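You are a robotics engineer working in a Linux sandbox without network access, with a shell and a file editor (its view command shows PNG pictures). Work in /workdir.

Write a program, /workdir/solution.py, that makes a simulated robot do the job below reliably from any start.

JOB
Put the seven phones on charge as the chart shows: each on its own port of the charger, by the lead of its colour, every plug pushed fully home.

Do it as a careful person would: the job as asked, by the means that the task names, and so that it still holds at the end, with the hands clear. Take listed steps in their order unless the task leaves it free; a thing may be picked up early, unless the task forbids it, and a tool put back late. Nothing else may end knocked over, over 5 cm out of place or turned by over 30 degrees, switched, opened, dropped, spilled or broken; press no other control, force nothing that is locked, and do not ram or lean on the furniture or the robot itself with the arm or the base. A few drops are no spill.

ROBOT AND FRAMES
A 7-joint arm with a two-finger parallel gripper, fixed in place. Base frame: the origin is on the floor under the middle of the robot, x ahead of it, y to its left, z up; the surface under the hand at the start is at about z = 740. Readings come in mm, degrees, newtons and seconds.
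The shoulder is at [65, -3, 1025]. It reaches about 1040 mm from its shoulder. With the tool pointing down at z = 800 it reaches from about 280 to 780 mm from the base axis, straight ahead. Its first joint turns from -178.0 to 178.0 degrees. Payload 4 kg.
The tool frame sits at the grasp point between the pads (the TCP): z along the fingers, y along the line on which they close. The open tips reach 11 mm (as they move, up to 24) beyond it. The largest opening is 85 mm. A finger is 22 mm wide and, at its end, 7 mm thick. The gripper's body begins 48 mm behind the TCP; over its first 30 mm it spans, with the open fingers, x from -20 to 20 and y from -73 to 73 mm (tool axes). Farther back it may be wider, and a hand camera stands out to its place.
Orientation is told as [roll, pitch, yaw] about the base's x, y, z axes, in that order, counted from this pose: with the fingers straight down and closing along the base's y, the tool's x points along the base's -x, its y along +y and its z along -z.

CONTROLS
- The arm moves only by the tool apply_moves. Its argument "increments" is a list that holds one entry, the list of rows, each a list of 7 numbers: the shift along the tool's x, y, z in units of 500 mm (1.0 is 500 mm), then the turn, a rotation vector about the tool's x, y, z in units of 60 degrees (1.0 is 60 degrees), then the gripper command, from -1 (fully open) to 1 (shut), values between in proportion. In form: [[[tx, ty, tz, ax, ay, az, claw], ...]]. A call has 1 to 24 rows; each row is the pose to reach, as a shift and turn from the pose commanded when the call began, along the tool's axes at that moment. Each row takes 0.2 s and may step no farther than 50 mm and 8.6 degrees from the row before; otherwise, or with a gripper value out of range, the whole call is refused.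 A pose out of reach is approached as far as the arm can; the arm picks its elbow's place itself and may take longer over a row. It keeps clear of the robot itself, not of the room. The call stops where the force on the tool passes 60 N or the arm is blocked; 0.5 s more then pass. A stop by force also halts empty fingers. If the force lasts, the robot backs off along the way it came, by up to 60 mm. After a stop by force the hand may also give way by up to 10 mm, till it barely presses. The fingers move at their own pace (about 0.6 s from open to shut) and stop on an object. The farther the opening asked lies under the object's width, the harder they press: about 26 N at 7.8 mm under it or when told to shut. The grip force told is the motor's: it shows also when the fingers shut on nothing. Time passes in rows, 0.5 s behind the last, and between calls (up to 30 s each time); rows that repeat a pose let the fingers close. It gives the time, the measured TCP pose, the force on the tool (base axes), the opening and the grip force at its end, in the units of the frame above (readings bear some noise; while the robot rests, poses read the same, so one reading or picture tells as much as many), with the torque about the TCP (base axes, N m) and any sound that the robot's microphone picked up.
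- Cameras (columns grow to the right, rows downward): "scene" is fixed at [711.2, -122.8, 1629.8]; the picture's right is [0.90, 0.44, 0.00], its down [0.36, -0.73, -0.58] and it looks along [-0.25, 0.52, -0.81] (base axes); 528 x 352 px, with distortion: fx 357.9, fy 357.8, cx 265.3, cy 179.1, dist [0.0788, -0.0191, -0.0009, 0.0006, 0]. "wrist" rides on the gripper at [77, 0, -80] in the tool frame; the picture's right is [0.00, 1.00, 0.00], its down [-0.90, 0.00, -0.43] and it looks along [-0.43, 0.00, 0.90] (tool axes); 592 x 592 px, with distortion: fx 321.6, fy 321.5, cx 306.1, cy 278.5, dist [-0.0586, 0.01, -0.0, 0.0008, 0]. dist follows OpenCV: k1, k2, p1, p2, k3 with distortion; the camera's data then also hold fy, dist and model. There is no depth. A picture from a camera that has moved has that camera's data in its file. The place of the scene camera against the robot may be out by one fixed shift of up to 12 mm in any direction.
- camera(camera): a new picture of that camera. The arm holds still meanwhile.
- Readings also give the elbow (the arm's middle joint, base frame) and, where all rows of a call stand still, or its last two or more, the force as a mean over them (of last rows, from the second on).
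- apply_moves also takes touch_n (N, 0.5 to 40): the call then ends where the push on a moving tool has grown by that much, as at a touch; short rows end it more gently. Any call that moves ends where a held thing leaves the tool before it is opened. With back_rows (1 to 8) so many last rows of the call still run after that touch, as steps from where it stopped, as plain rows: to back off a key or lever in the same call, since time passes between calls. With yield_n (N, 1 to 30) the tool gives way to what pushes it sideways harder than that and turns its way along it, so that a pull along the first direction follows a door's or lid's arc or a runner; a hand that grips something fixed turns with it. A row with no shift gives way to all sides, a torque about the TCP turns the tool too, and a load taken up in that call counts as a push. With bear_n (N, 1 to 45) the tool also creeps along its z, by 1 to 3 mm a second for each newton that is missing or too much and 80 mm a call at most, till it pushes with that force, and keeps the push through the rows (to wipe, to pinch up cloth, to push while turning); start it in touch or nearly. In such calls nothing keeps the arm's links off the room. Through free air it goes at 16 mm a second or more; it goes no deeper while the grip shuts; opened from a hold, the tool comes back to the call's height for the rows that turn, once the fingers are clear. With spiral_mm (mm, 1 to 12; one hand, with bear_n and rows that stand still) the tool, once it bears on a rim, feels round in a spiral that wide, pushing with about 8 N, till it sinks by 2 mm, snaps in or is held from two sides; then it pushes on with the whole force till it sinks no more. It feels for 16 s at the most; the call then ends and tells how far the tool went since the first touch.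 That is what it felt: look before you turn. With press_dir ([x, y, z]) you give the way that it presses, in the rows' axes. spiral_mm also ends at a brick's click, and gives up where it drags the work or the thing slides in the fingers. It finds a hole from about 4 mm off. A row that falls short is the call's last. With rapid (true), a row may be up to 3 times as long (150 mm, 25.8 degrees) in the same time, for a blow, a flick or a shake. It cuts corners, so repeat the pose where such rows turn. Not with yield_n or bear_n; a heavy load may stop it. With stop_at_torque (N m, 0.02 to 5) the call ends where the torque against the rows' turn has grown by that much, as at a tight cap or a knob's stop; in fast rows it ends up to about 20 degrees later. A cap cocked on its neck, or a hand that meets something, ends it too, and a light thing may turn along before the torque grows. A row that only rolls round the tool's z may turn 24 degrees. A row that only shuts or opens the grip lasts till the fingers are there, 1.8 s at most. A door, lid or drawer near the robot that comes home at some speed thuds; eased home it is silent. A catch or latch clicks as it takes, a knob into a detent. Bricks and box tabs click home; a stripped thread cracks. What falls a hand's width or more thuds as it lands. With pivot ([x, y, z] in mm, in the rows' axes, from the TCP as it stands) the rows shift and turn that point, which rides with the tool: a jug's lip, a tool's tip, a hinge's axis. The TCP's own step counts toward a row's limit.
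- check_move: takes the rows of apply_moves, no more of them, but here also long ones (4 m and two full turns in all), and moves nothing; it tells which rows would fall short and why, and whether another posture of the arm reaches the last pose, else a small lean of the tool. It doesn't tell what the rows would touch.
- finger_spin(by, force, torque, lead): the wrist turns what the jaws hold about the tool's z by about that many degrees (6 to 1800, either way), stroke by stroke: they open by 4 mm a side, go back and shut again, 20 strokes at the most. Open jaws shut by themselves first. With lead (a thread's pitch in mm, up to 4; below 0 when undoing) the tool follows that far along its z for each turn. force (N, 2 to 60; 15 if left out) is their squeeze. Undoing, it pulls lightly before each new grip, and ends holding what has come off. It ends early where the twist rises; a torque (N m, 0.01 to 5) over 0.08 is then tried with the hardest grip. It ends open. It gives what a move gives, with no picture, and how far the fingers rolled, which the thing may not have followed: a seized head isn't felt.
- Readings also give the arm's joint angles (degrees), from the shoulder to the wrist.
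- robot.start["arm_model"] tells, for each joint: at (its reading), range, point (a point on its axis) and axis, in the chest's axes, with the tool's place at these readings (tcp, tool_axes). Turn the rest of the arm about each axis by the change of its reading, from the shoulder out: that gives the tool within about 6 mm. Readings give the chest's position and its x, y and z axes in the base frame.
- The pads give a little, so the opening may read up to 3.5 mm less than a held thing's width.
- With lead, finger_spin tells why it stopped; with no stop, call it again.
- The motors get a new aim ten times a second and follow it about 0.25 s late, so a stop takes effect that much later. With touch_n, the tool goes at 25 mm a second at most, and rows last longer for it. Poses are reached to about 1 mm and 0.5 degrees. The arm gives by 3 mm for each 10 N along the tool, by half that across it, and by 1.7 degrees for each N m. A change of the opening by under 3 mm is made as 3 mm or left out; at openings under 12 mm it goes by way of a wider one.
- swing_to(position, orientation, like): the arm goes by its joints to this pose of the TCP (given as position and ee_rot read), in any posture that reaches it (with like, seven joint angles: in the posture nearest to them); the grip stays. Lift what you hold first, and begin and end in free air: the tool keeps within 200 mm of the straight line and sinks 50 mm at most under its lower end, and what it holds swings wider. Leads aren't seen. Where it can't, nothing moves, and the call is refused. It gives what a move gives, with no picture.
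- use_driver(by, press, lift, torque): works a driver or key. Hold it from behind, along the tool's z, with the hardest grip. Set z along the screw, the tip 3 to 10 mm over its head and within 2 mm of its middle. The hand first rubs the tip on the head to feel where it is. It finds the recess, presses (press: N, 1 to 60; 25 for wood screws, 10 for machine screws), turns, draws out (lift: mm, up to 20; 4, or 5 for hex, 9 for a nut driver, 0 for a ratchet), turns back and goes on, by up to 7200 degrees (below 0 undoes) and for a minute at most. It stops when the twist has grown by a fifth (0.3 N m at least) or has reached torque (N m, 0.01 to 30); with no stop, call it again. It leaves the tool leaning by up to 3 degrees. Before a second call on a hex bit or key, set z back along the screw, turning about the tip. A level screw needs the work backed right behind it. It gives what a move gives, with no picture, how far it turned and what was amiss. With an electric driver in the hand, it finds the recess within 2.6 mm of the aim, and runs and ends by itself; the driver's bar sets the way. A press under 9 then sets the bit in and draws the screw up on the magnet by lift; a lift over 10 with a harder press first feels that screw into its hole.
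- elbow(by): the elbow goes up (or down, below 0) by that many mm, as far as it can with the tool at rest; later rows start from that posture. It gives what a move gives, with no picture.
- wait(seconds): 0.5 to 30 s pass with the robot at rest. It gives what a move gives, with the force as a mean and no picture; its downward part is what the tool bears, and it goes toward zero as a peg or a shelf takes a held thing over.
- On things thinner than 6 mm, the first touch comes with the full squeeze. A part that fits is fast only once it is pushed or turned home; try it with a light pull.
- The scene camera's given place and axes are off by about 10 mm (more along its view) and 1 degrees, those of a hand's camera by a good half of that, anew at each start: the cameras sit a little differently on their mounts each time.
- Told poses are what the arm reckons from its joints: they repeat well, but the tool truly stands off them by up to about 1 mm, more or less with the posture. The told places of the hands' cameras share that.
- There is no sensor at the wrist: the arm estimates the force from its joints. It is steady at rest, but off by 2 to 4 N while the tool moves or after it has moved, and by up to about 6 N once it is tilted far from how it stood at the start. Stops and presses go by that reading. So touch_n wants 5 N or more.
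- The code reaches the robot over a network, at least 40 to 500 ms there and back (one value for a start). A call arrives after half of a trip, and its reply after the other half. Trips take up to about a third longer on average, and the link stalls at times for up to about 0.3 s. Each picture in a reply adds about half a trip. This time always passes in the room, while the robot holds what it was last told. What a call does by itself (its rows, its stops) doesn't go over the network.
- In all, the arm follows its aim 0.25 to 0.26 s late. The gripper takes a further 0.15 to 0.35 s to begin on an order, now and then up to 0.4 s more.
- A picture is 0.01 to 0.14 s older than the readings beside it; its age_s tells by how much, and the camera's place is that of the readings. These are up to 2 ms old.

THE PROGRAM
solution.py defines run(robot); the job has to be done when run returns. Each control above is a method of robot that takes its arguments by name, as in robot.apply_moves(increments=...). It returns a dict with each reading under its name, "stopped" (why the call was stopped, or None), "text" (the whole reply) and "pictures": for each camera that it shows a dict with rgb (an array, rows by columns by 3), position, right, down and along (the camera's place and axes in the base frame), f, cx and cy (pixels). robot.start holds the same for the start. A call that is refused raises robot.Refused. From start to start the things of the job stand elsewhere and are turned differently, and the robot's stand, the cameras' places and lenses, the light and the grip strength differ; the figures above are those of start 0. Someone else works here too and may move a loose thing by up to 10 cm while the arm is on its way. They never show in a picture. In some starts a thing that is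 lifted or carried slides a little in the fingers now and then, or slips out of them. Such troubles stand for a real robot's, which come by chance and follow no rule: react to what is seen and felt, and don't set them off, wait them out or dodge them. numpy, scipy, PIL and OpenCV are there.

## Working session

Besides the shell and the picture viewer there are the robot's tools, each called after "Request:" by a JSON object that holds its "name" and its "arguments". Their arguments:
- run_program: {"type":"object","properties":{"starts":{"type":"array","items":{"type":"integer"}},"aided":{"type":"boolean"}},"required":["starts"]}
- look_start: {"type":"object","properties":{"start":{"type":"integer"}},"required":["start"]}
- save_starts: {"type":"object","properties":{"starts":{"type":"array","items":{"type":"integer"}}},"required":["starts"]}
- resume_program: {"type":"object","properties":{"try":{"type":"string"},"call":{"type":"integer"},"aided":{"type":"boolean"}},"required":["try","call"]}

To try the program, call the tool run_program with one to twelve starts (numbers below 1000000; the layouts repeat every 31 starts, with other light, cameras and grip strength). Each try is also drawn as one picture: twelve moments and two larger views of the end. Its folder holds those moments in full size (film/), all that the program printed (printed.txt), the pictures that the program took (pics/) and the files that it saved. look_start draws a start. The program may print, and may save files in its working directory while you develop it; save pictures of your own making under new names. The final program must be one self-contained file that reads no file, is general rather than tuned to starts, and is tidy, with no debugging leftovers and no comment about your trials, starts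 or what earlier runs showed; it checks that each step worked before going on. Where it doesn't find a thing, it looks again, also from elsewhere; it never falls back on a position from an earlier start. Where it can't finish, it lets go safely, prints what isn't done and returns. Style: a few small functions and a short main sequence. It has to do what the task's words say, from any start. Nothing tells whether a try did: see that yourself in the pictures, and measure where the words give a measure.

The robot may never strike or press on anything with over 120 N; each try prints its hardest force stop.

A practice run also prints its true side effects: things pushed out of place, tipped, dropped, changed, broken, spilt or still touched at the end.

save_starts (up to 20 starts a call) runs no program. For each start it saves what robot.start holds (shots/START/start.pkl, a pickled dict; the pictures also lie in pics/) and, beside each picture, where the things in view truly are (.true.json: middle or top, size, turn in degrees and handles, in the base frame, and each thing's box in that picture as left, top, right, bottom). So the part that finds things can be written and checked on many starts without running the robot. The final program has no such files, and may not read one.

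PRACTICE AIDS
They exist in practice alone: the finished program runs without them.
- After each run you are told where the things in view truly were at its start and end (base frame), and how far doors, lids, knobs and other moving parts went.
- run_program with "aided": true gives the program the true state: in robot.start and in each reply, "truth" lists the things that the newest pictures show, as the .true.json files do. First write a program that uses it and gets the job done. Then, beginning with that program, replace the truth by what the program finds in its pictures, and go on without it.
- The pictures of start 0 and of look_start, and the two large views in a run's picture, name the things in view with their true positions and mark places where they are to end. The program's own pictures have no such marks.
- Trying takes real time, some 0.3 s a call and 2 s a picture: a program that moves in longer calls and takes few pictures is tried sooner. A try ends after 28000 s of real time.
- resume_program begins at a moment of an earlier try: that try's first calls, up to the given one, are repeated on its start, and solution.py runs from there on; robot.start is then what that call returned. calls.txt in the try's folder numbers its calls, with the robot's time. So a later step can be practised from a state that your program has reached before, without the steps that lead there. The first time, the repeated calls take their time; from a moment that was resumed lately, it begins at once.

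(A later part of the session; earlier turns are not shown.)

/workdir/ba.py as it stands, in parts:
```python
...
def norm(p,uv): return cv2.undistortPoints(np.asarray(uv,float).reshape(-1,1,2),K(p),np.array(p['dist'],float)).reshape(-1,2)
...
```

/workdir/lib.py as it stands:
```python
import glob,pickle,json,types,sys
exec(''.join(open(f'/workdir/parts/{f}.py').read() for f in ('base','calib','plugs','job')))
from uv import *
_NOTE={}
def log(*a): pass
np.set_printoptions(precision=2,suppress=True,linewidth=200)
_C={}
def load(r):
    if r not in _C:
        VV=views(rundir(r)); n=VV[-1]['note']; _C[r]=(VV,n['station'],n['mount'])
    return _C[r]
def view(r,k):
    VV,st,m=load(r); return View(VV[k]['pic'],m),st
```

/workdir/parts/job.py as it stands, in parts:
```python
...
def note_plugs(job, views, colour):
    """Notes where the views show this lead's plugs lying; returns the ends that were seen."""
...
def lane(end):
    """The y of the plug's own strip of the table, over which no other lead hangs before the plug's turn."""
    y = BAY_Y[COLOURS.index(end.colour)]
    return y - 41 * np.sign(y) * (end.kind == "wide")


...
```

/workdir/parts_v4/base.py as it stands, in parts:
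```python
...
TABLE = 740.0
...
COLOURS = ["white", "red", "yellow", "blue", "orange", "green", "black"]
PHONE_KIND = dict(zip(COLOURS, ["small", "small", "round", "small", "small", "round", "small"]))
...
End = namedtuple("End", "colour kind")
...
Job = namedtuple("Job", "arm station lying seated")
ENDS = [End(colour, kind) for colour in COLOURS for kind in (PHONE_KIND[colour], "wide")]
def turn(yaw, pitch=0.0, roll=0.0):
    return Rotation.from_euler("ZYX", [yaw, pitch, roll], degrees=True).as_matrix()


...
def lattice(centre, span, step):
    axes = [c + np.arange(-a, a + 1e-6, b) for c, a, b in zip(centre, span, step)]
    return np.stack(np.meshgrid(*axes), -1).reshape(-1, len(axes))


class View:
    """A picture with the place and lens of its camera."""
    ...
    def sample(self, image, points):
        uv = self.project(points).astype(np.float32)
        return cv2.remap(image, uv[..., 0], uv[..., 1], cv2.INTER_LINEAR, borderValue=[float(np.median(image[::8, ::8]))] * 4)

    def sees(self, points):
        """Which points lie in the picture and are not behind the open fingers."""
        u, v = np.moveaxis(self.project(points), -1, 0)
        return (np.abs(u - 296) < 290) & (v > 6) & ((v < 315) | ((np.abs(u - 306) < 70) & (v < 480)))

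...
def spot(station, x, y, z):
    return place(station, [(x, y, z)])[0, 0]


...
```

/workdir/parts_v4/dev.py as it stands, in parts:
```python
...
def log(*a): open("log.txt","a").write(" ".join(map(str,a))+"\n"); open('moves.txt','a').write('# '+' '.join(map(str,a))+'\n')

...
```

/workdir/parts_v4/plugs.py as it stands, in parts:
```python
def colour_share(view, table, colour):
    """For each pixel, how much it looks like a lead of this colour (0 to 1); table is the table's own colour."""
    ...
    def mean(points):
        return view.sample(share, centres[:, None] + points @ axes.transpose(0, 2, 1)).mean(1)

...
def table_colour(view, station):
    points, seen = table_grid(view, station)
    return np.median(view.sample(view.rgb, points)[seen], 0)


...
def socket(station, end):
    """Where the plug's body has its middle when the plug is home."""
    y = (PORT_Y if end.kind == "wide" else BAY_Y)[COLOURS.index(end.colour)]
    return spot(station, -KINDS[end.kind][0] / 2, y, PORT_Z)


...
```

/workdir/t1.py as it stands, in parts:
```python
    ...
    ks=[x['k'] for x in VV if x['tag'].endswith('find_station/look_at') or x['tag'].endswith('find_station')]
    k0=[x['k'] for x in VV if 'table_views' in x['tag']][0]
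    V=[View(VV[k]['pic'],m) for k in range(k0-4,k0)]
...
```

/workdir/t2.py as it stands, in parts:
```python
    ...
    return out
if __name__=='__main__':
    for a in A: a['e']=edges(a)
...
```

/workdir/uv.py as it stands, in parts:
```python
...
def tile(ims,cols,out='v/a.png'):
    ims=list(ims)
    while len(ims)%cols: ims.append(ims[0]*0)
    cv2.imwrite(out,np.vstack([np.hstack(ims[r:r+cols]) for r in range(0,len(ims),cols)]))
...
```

View /workdir/v/a.png

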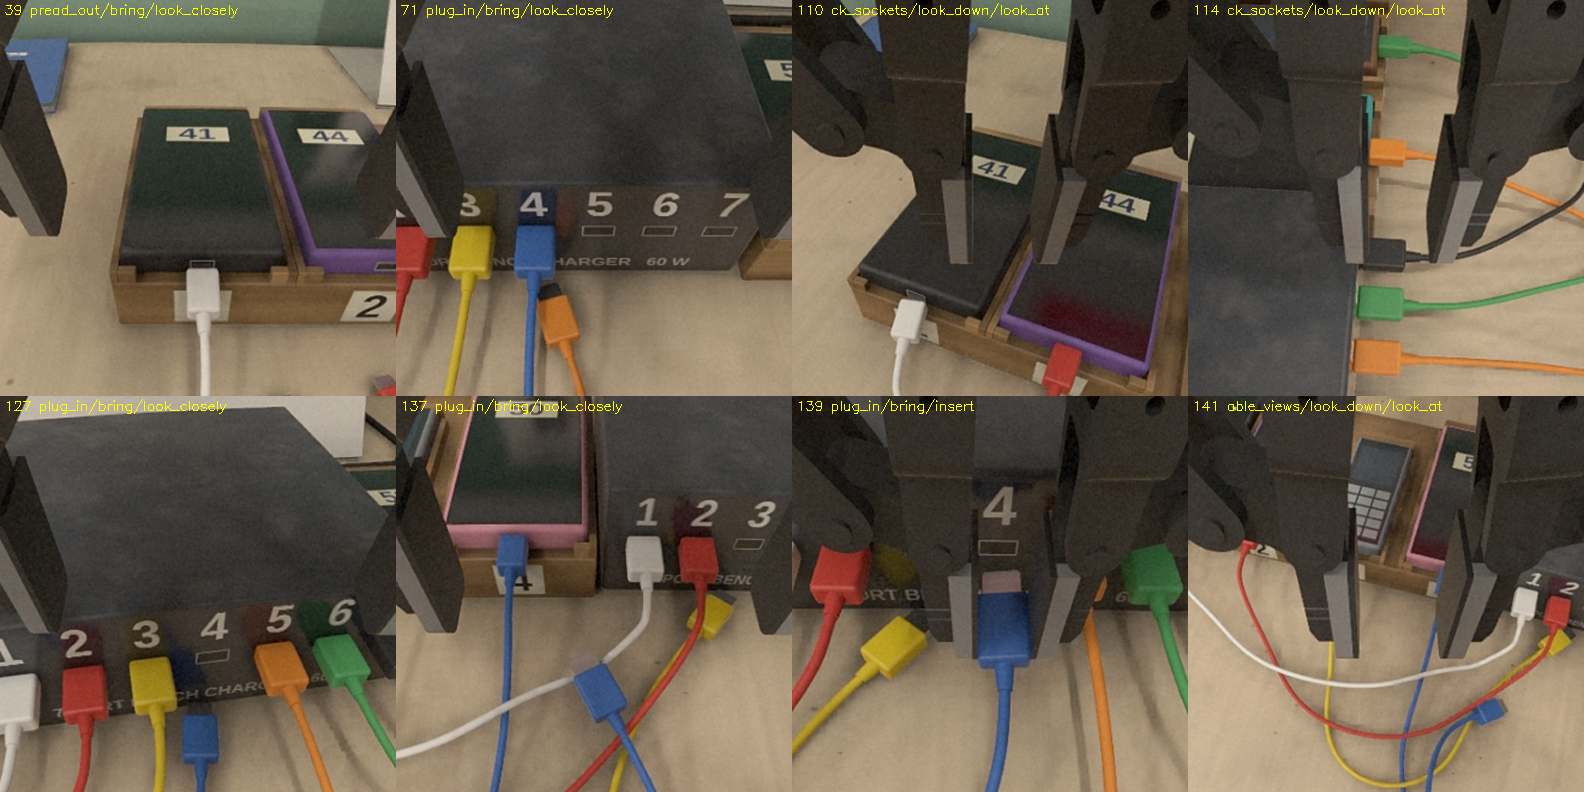

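```bash
cd /workdir && cp -r parts parts_v5 && cat > tr.py <<'E'
from lib import *
from scipy.sparse import diags
from scipy.sparse.csgraph import dijkstra

def trace(view, share, start, goals):
    """The cable's way over the table (points 1 mm apart) from a point on it to the goal that it reaches best."""
    size = 561
    points = start + lattice((0, 0, -2), (280, 280, 0), (1, 1, 1))
    cost = 0.01 + (1 - cv2.GaussianBlur(view.sample(share, points.reshape(size, size, 3)), (0, 0), 0.8).ravel()) ** 3
    steps = {1: 1, size: 1, size - 1: 1.4, size + 1: 1.4}
    graph = diags([length * (cost[k:] + cost[:-k]) for k, length in steps.items()], list(steps), format="csr")
    total, before = dijkstra(graph, False, size * size // 2, True)
    cells = np.clip(np.round(goals - start + 280).astype(int)[:, :2], 0, size - 1) @ [1, size]
    way = [cells[total[cells].argmin()]]
    while before[way[-1]] >= 0:
        way.append(before[way[-1]])
    return points[way[::-1]]

def covered(view, shares, ways):
    out=[]
    for (own, other), way in zip((shares, shares[::-1]), ways):
        ev = np.convolve((view.sample(other, way[None]) - view.sample(own, way[None]))[0], np.ones(3)/3, 'same')
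        out.append(ev)
    return out
if __name__=='__main__':
    ims=[]
    for a in sys.argv[1:]:
        r,n=a.split('='); n=int(n)
        VV,st,m=load(r)
        vs=[View(d['pic'],m) for d in VV if 'table_views' in d['tag']][4*n:4*n+4]
        job=Job(None,st,{},set())
        for c in COLOURS: note_plugs(job,vs,c)
        for A,B in (('white','red'),('red','yellow'),('yellow','blue'),('green','orange'),('black','green')):
            P={e:(job.lying[e].at if e in job.lying else socket(st,e) if (e.colour in('white','black') and e.kind!='wide') else spot(st,-60,lane(e),4.5)) for e in ENDS if e.colour in (A,B)}
            for e in P: P[e]=np.array([*P[e][:2],TABLE+4.5])
            mid=np.mean(list(P.values()),0)+turn(st[2])@[-100,0,0]
            v=min(vs,key=lambda v:np.linalg.norm(v.at-mid)+300*(~v.sees(mid)))
            t=table_colour(v,st); sh=[colour_share(v,t,c) for c in (A,B)]
            ways=[trace(v,sh[0],P[End(A,'wide')],P[End(A,PHONE_KIND[A])][None]),trace(v,sh[1],P[End(B,PHONE_KIND[B])],P[End(B,'wide')][None])]
            ev=covered(v,sh,ways)
            d=np.linalg.norm(ways[0][:,None]-ways[1],axis=2).min()
            if d>6: continue
            print(r,n,A,B,[(len(e),round(float(e.max()),2),int(e.argmax())) for e in ev])
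            X,Y=np.meshgrid(np.arange(130,-130,-1.),np.arange(120,-120,-1.),indexing='ij'); G=mid+np.stack([X,Y,0*X-2],-1)@turn(st[2]).T
            im=(255*(v.sample(v.rgb,G)[:,:,::-1]/255.)**.75).astype(np.uint8).copy()
            for w,e in zip(ways,ev):
                q=(w-mid)@turn(st[2])
                for p,x in list(zip(q,e))[::6]: cv2.circle(im,(int(120-p[1]),int(130-p[0])),0,(255,255,0),-1)
                if e.max()>0.2: p=q[e.argmax()]; cv2.circle(im,(int(120-p[1]),int(130-p[0])),9,(255,0,255),1)
            ims.append(cv2.putText(im,f'{r}/{n} {ev[0].max():.1f} {ev[1].max():.1f}',(2,255),0,0.5,(0,0,0),1))
    tile(ims,7)
E
time python tr.py 16:33=1 16:14=1 16:15=2 16:43=1 16:44=1 16:41=1 16:33=0 16:14=0 16:43=0 16:44=0 16:15=0
```

```text
16:14 1 white red [(387, 0.64, 142), (386, 0.69, 96)]
16:14 1 yellow blue [(383, 0.65, 99), (389, -0.04, 0)]
16:14 1 green orange [(386, -0.67, 0), (388, 0.0, 0)]
16:15 2 red yellow [(345, 0.99, 88), (327, -0.67, 0)]
16:43 1 white red [(384, 0.82, 97), (337, 0.0, 181)]
16:44 1 red yellow [(348, 1.0, 158), (350, 0.82, 112)]
16:41 1 white red [(380, 0.88, 121), (365, -0.67, 0)]
16:14 0 yellow blue [(379, 0.68, 189), (380, -0.67, 0)]
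16:44 0 red yellow [(383, 0.9, 124), (363, 0.75, 109)]
16:44 0 black green [(344, 0.81, 116), (355, 0.91, 108)]
real	1m52.307s
user	1m44.612s
sys	0m8.738s
```

View /workdir/v/a.png

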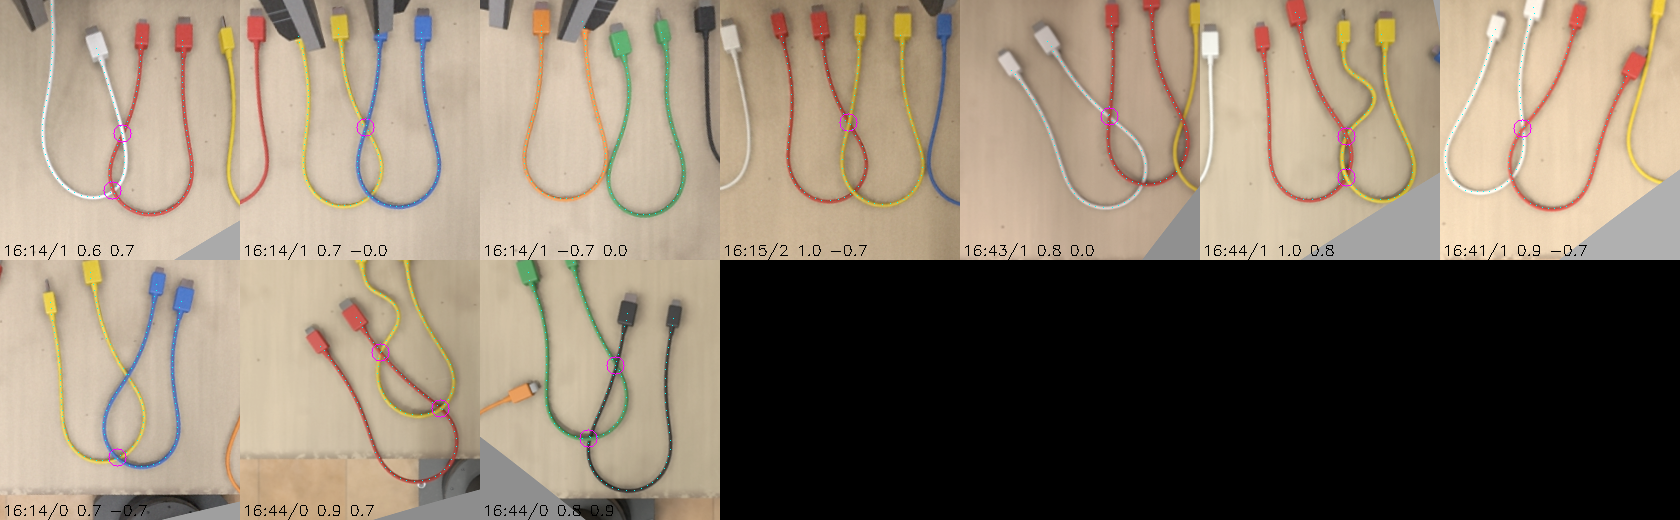

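```bash
cd /workdir && python - <<'E'
s=open('tr.py').read()
s=s.replace("cost = 0.01 + (1 - cv2.GaussianBlur(view.sample(share, points.reshape(size, size, 3)), (0, 0), 0.8).ravel()) ** 3",
"cost = 0.002 + (1 - cv2.GaussianBlur(view.sample(share, points.reshape(size, size, 3)), (0, 0), 0.6).ravel()) ** 5")
s=s.replace("if d>6: continue","if min(map(len,ways))<250: print('short',r,n,A,B,list(map(len,ways)))\n            if d>6: continue")
open('tr.py','w').write(s)
E
time python tr.py 16:33=1 16:14=1 16:15=2 16:43=1 16:44=1 16:41=1 16:33=0 16:14=0 16:43=0 16:44=0 16:15=0 14:10=0 14:12=0 14:13=0 14:25=0 14:5=0
```

```text
short 16:33 1 red yellow [339, 37]
16:33 1 green orange [(337, 0.95, 131), (340, -0.67, 0)]
16:14 1 white red [(389, 0.69, 143), (384, 0.69, 96)]
short 16:14 1 red yellow [384, 39]
16:14 1 yellow blue [(384, 0.65, 99), (389, -0.04, 0)]
16:14 1 green orange [(385, -0.67, 0), (386, 0.0, 0)]
short 16:14 1 black green [233, 385]
short 16:15 2 white red [340, 32]
16:15 2 red yellow [(345, 0.99, 88), (325, -0.67, 0)]
short 16:15 2 black green [58, 342]
16:43 1 white red [(383, 0.76, 97), (334, 0.0, 179)]
short 16:43 1 red yellow [335, 33]
short 16:43 1 black green [107, 367]
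16:44 1 red yellow [(348, 1.0, 158), (351, 0.82, 113)]
short 16:44 1 black green [226, 346]
16:41 1 white red [(381, 0.88, 121), (365, -0.67, 0)]
short 16:41 1 red yellow [365, 44]
short 16:33 0 red yellow [335, 36]
short 16:33 0 black green [45, 334]
short 16:14 0 white red [39, 376]
short 16:14 0 red yellow [377, 52]
16:14 0 yellow blue [(378, 0.68, 189), (378, -0.67, 0)]
short 16:43 0 white red [382, 46]
short 16:43 0 red yellow [46, 35]
short 16:43 0 black green [35, 338]
short 16:44 0 white red [333, 47]
16:44 0 red yellow [(381, 0.9, 124), (361, 0.75, 109)]
16:44 0 black green [(344, 0.81, 116), (352, 0.91, 108)]
short 16:15 0 white red [345, 34]
short 16:15 0 yellow blue [335, 35]
short 16:15 0 black green [39, 341]
short 14:10 0 white red [383, 44]
short 14:10 0 yellow blue [382, 40]
short 14:10 0 black green [41, 374]
short 14:12 0 white red [381, 43]
short 14:12 0 red yellow [43, 35]
short 14:12 0 black green [35, 337]
short 14:13 0 white red [333, 48]
short 14:13 0 red yellow [46, 130]
14:13 0 black green [(344, 0.82, 116), (352, 0.95, 108)]
14:25 0 white red [(338, -0.67, 0), (360, -0.67, 0)]
short 14:25 0 red yellow [361, 40]
14:25 0 yellow blue [(365, 0.91, 152), (354, 0.71, 119)]
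short 14:25 0 black green [39, 342]
short 14:5 0 white red [337, 41]
14:5 0 green orange [(358, 0.97, 85), (340, 0.36, 114)]
short 14:5 0 black green [40, 358]
real	3m15.005s
user	3m2.075s
sys	0m14.571s
```

View /workdir/v/a.png

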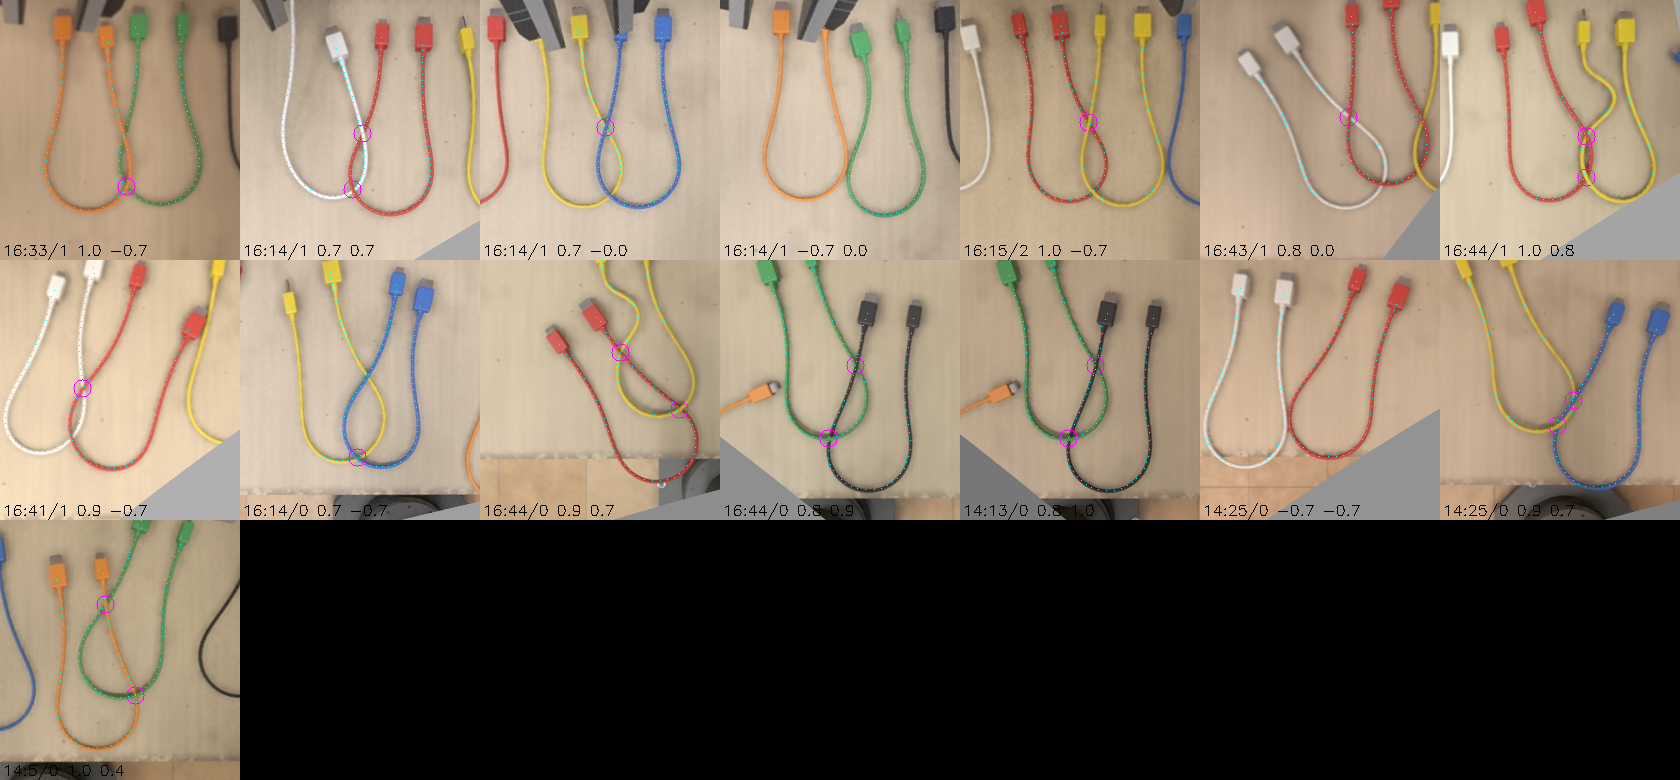

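```bash
cd /workdir && cat > t3.py <<'E'
from lib import *
ims=[]
for r,n,c,y in (('16:33',1,'yellow',206),('16:14',1,'yellow',206),('16:15',0,'black',-290),('14:12',0,'black',-290),('14:5',0,'orange',-125),('16:14',0,'white',370)):
    VV,st,m=load(r)
    vs=[View(d['pic'],m) for d in VV if 'table_views' in d['tag']][4*n:4*n+4]
    mid=spot(st,-150,y,2)
    X,Y=np.meshgrid(np.arange(140,-160,-1.),np.arange(140,-140,-1.),indexing='ij'); G=mid+np.stack([X,Y,0*X],-1)@turn(st[2]).T
    v=max(vs,key=lambda v:v.sees(G[30:250,80:200]).mean()-np.linalg.norm(v.at-mid)/3000)
    sh=v.sample(colour_share(v,table_colour(v,st),c),G)
    ims.append(np.vstack([v.sample(v.rgb,G)[:,:,::-1],np.dstack([(255*sh).astype(np.uint8)]*2+[(255*np.maximum(sh,.4*~v.sees(G))).astype(np.uint8)])]))
tile(ims,6)
E
python t3.py
```

```text
(no output)
```

View /workdir/v/a.png

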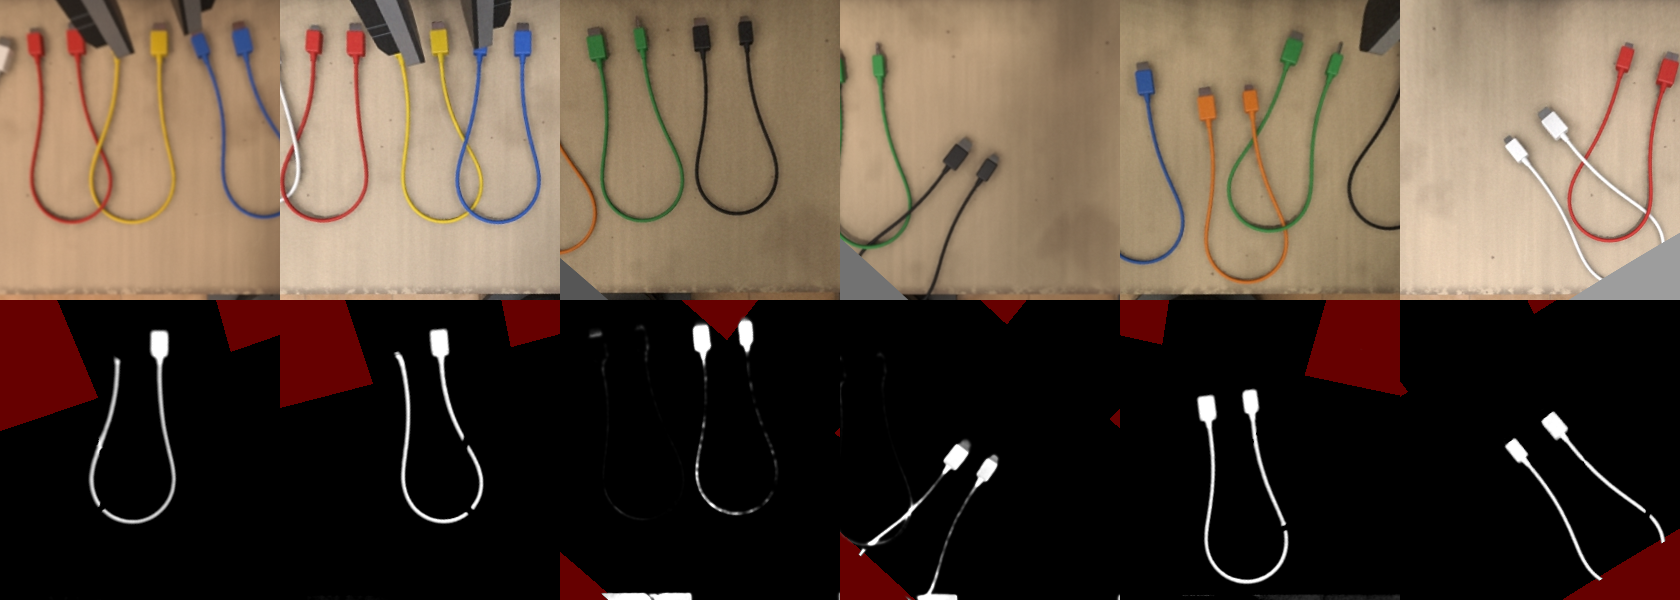

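```bash
cd /workdir && python - <<'E'
s=open('tr.py').read()
s=s.replace("cost = 0.002 + (1 - cv2.GaussianBlur(view.sample(share, points.reshape(size, size, 3)), (0, 0), 0.6).ravel()) ** 5",
"blurred = cv2.GaussianBlur(view.sample(share, points.reshape(size, size, 3)), (0, 0), 1).ravel()\n    cost = 0.003 + np.exp(-12 * blurred) + 0.02 * (1 - blurred)")
s=s.replace("v=min(vs,key=lambda v:np.linalg.norm(v.at-mid)+300*(~v.sees(mid)))","G=mid+lattice((0,0,0),(110,90,0),(10,10,1))@turn(st[2]).T; v=max(vs,key=lambda v:v.sees(G).mean()-np.linalg.norm(v.at-mid)/3000)")
open('tr.py','w').write(s)
E
time python tr.py 16:33=1 16:14=1 16:15=2 16:43=1 16:44=1 16:41=1 16:15=0 14:10=0 14:5=0
```

```text
short 16:33 1 red yellow [340, 36]
16:33 1 green orange [(334, 0.98, 89), (335, -0.67, 0)]
short 16:33 1 black green [414, 35]
16:14 1 white red [(387, 0.64, 142), (386, 0.69, 96)]
short 16:14 1 red yellow [385, 39]
16:14 1 yellow blue [(383, 0.65, 99), (389, -0.04, 0)]
16:14 1 green orange [(385, -0.67, 0), (388, -0.67, 0)]
short 16:14 1 black green [116, 385]
short 16:15 2 white red [344, 32]
16:15 2 red yellow [(345, 0.99, 88), (327, -0.67, 0)]
short 16:15 2 black green [58, 343]
16:43 1 white red [(384, 0.82, 97), (337, 0.0, 181)]
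short 16:43 1 red yellow [337, 33]
short 16:43 1 black green [107, 368]
16:44 1 red yellow [(348, 1.0, 158), (354, 0.82, 113)]
short 16:44 1 green orange [346, 42]
short 16:44 1 black green [172, 346]
16:41 1 white red [(380, 0.73, 121), (365, -0.67, 0)]
short 16:41 1 green orange [387, 36]
short 16:15 0 white red [346, 34]
short 16:15 0 yellow blue [340, 36]
short 16:15 0 black green [38, 342]
short 14:10 0 white red [384, 44]
short 14:10 0 yellow blue [384, 40]
short 14:10 0 black green [40, 374]
short 14:5 0 white red [339, 41]
14:5 0 yellow blue [(353, -0.67, 0), (341, -0.67, 0)]
14:5 0 green orange [(358, 0.97, 85), (342, 0.27, 114)]
short 14:5 0 black green [40, 360]
real	1m25.769s
user	1m19.718s
sys	0m6.940s
```

```bash
cd /workdir && python - <<'E'
s=open('tr.py').read()
a=s.index("    size = 561"); b=s.index("    steps = {")
s=s[:a]+'''    size = 561
    points = start + lattice((0, 0, -2), (280, 280, 0), (1, 1, 1))
    flat, own = (view.sample(image, points.reshape(size, size, 3)) for image in (view.rgb, share))
    contrast = np.linalg.norm(np.log((flat + 10.0) / (cv2.medianBlur(flat, 31) + 10.0)), axis=2)
    cost = (0.003 + (1 - cv2.GaussianBlur(own, (0, 0), 0.7)) ** 3 * (0.1 + np.clip(1.5 - 5 * contrast, 0, 1))).ravel()
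'''+s[b:]
s=s.replace("A,B,list(map(len,ways)))","A,B,list(map(len,ways)),round(v.sees(G).mean(),2))")
open('tr.py','w').write(s)
E
time python tr.py 16:33=1 16:14=1 16:15=2 16:43=1 16:44=1 16:41=1 16:15=0 14:10=0 14:5=0
```

```text
16:33 1 red yellow [(339, 1.0, 91), (336, 0.75, 141)]
16:33 1 green orange [(335, 0.97, 90), (334, -0.67, 0)]
16:14 1 white red [(395, 0.64, 142), (385, 0.69, 96)]
short 16:14 1 red yellow [385, 39] 0.9
16:14 1 yellow blue [(383, 0.67, 98), (389, -0.03, 0)]
16:14 1 green orange [(385, -0.67, 0), (387, -0.67, 0)]
short 16:14 1 black green [202, 385] 0.92
16:15 2 red yellow [(345, 0.99, 88), (327, -0.67, 0)]
16:15 2 black green [(363, -0.0, 362), (342, -0.67, 0)]
16:43 1 white red [(383, 0.8, 98), (336, 0.0, 180)]
short 16:43 1 red yellow [336, 30] 0.84
16:43 1 black green [(343, 0.87, 104), (367, 0.92, 113)]
16:44 1 red yellow [(347, 1.0, 157), (350, 0.82, 112)]
short 16:44 1 green orange [344, 41] 0.95
short 16:44 1 black green [170, 345] 0.94
16:41 1 white red [(383, 0.88, 121), (365, -0.67, 0)]
short 16:41 1 green orange [387, 36] 0.95
short 16:15 0 white red [345, 37] 0.92
16:15 0 yellow blue [(337, -0.67, 0), (337, 1.0, 60)]
short 14:10 0 white red [383, 44] 0.87
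14:10 0 black green [(352, 0.98, 173), (371, 0.91, 123)]
short 14:5 0 white red [337, 42] 0.93
14:5 0 green orange [(358, 0.97, 85), (340, 0.27, 114)]
real	1m39.981s
user	1m32.566s
sys	0m8.383s
```

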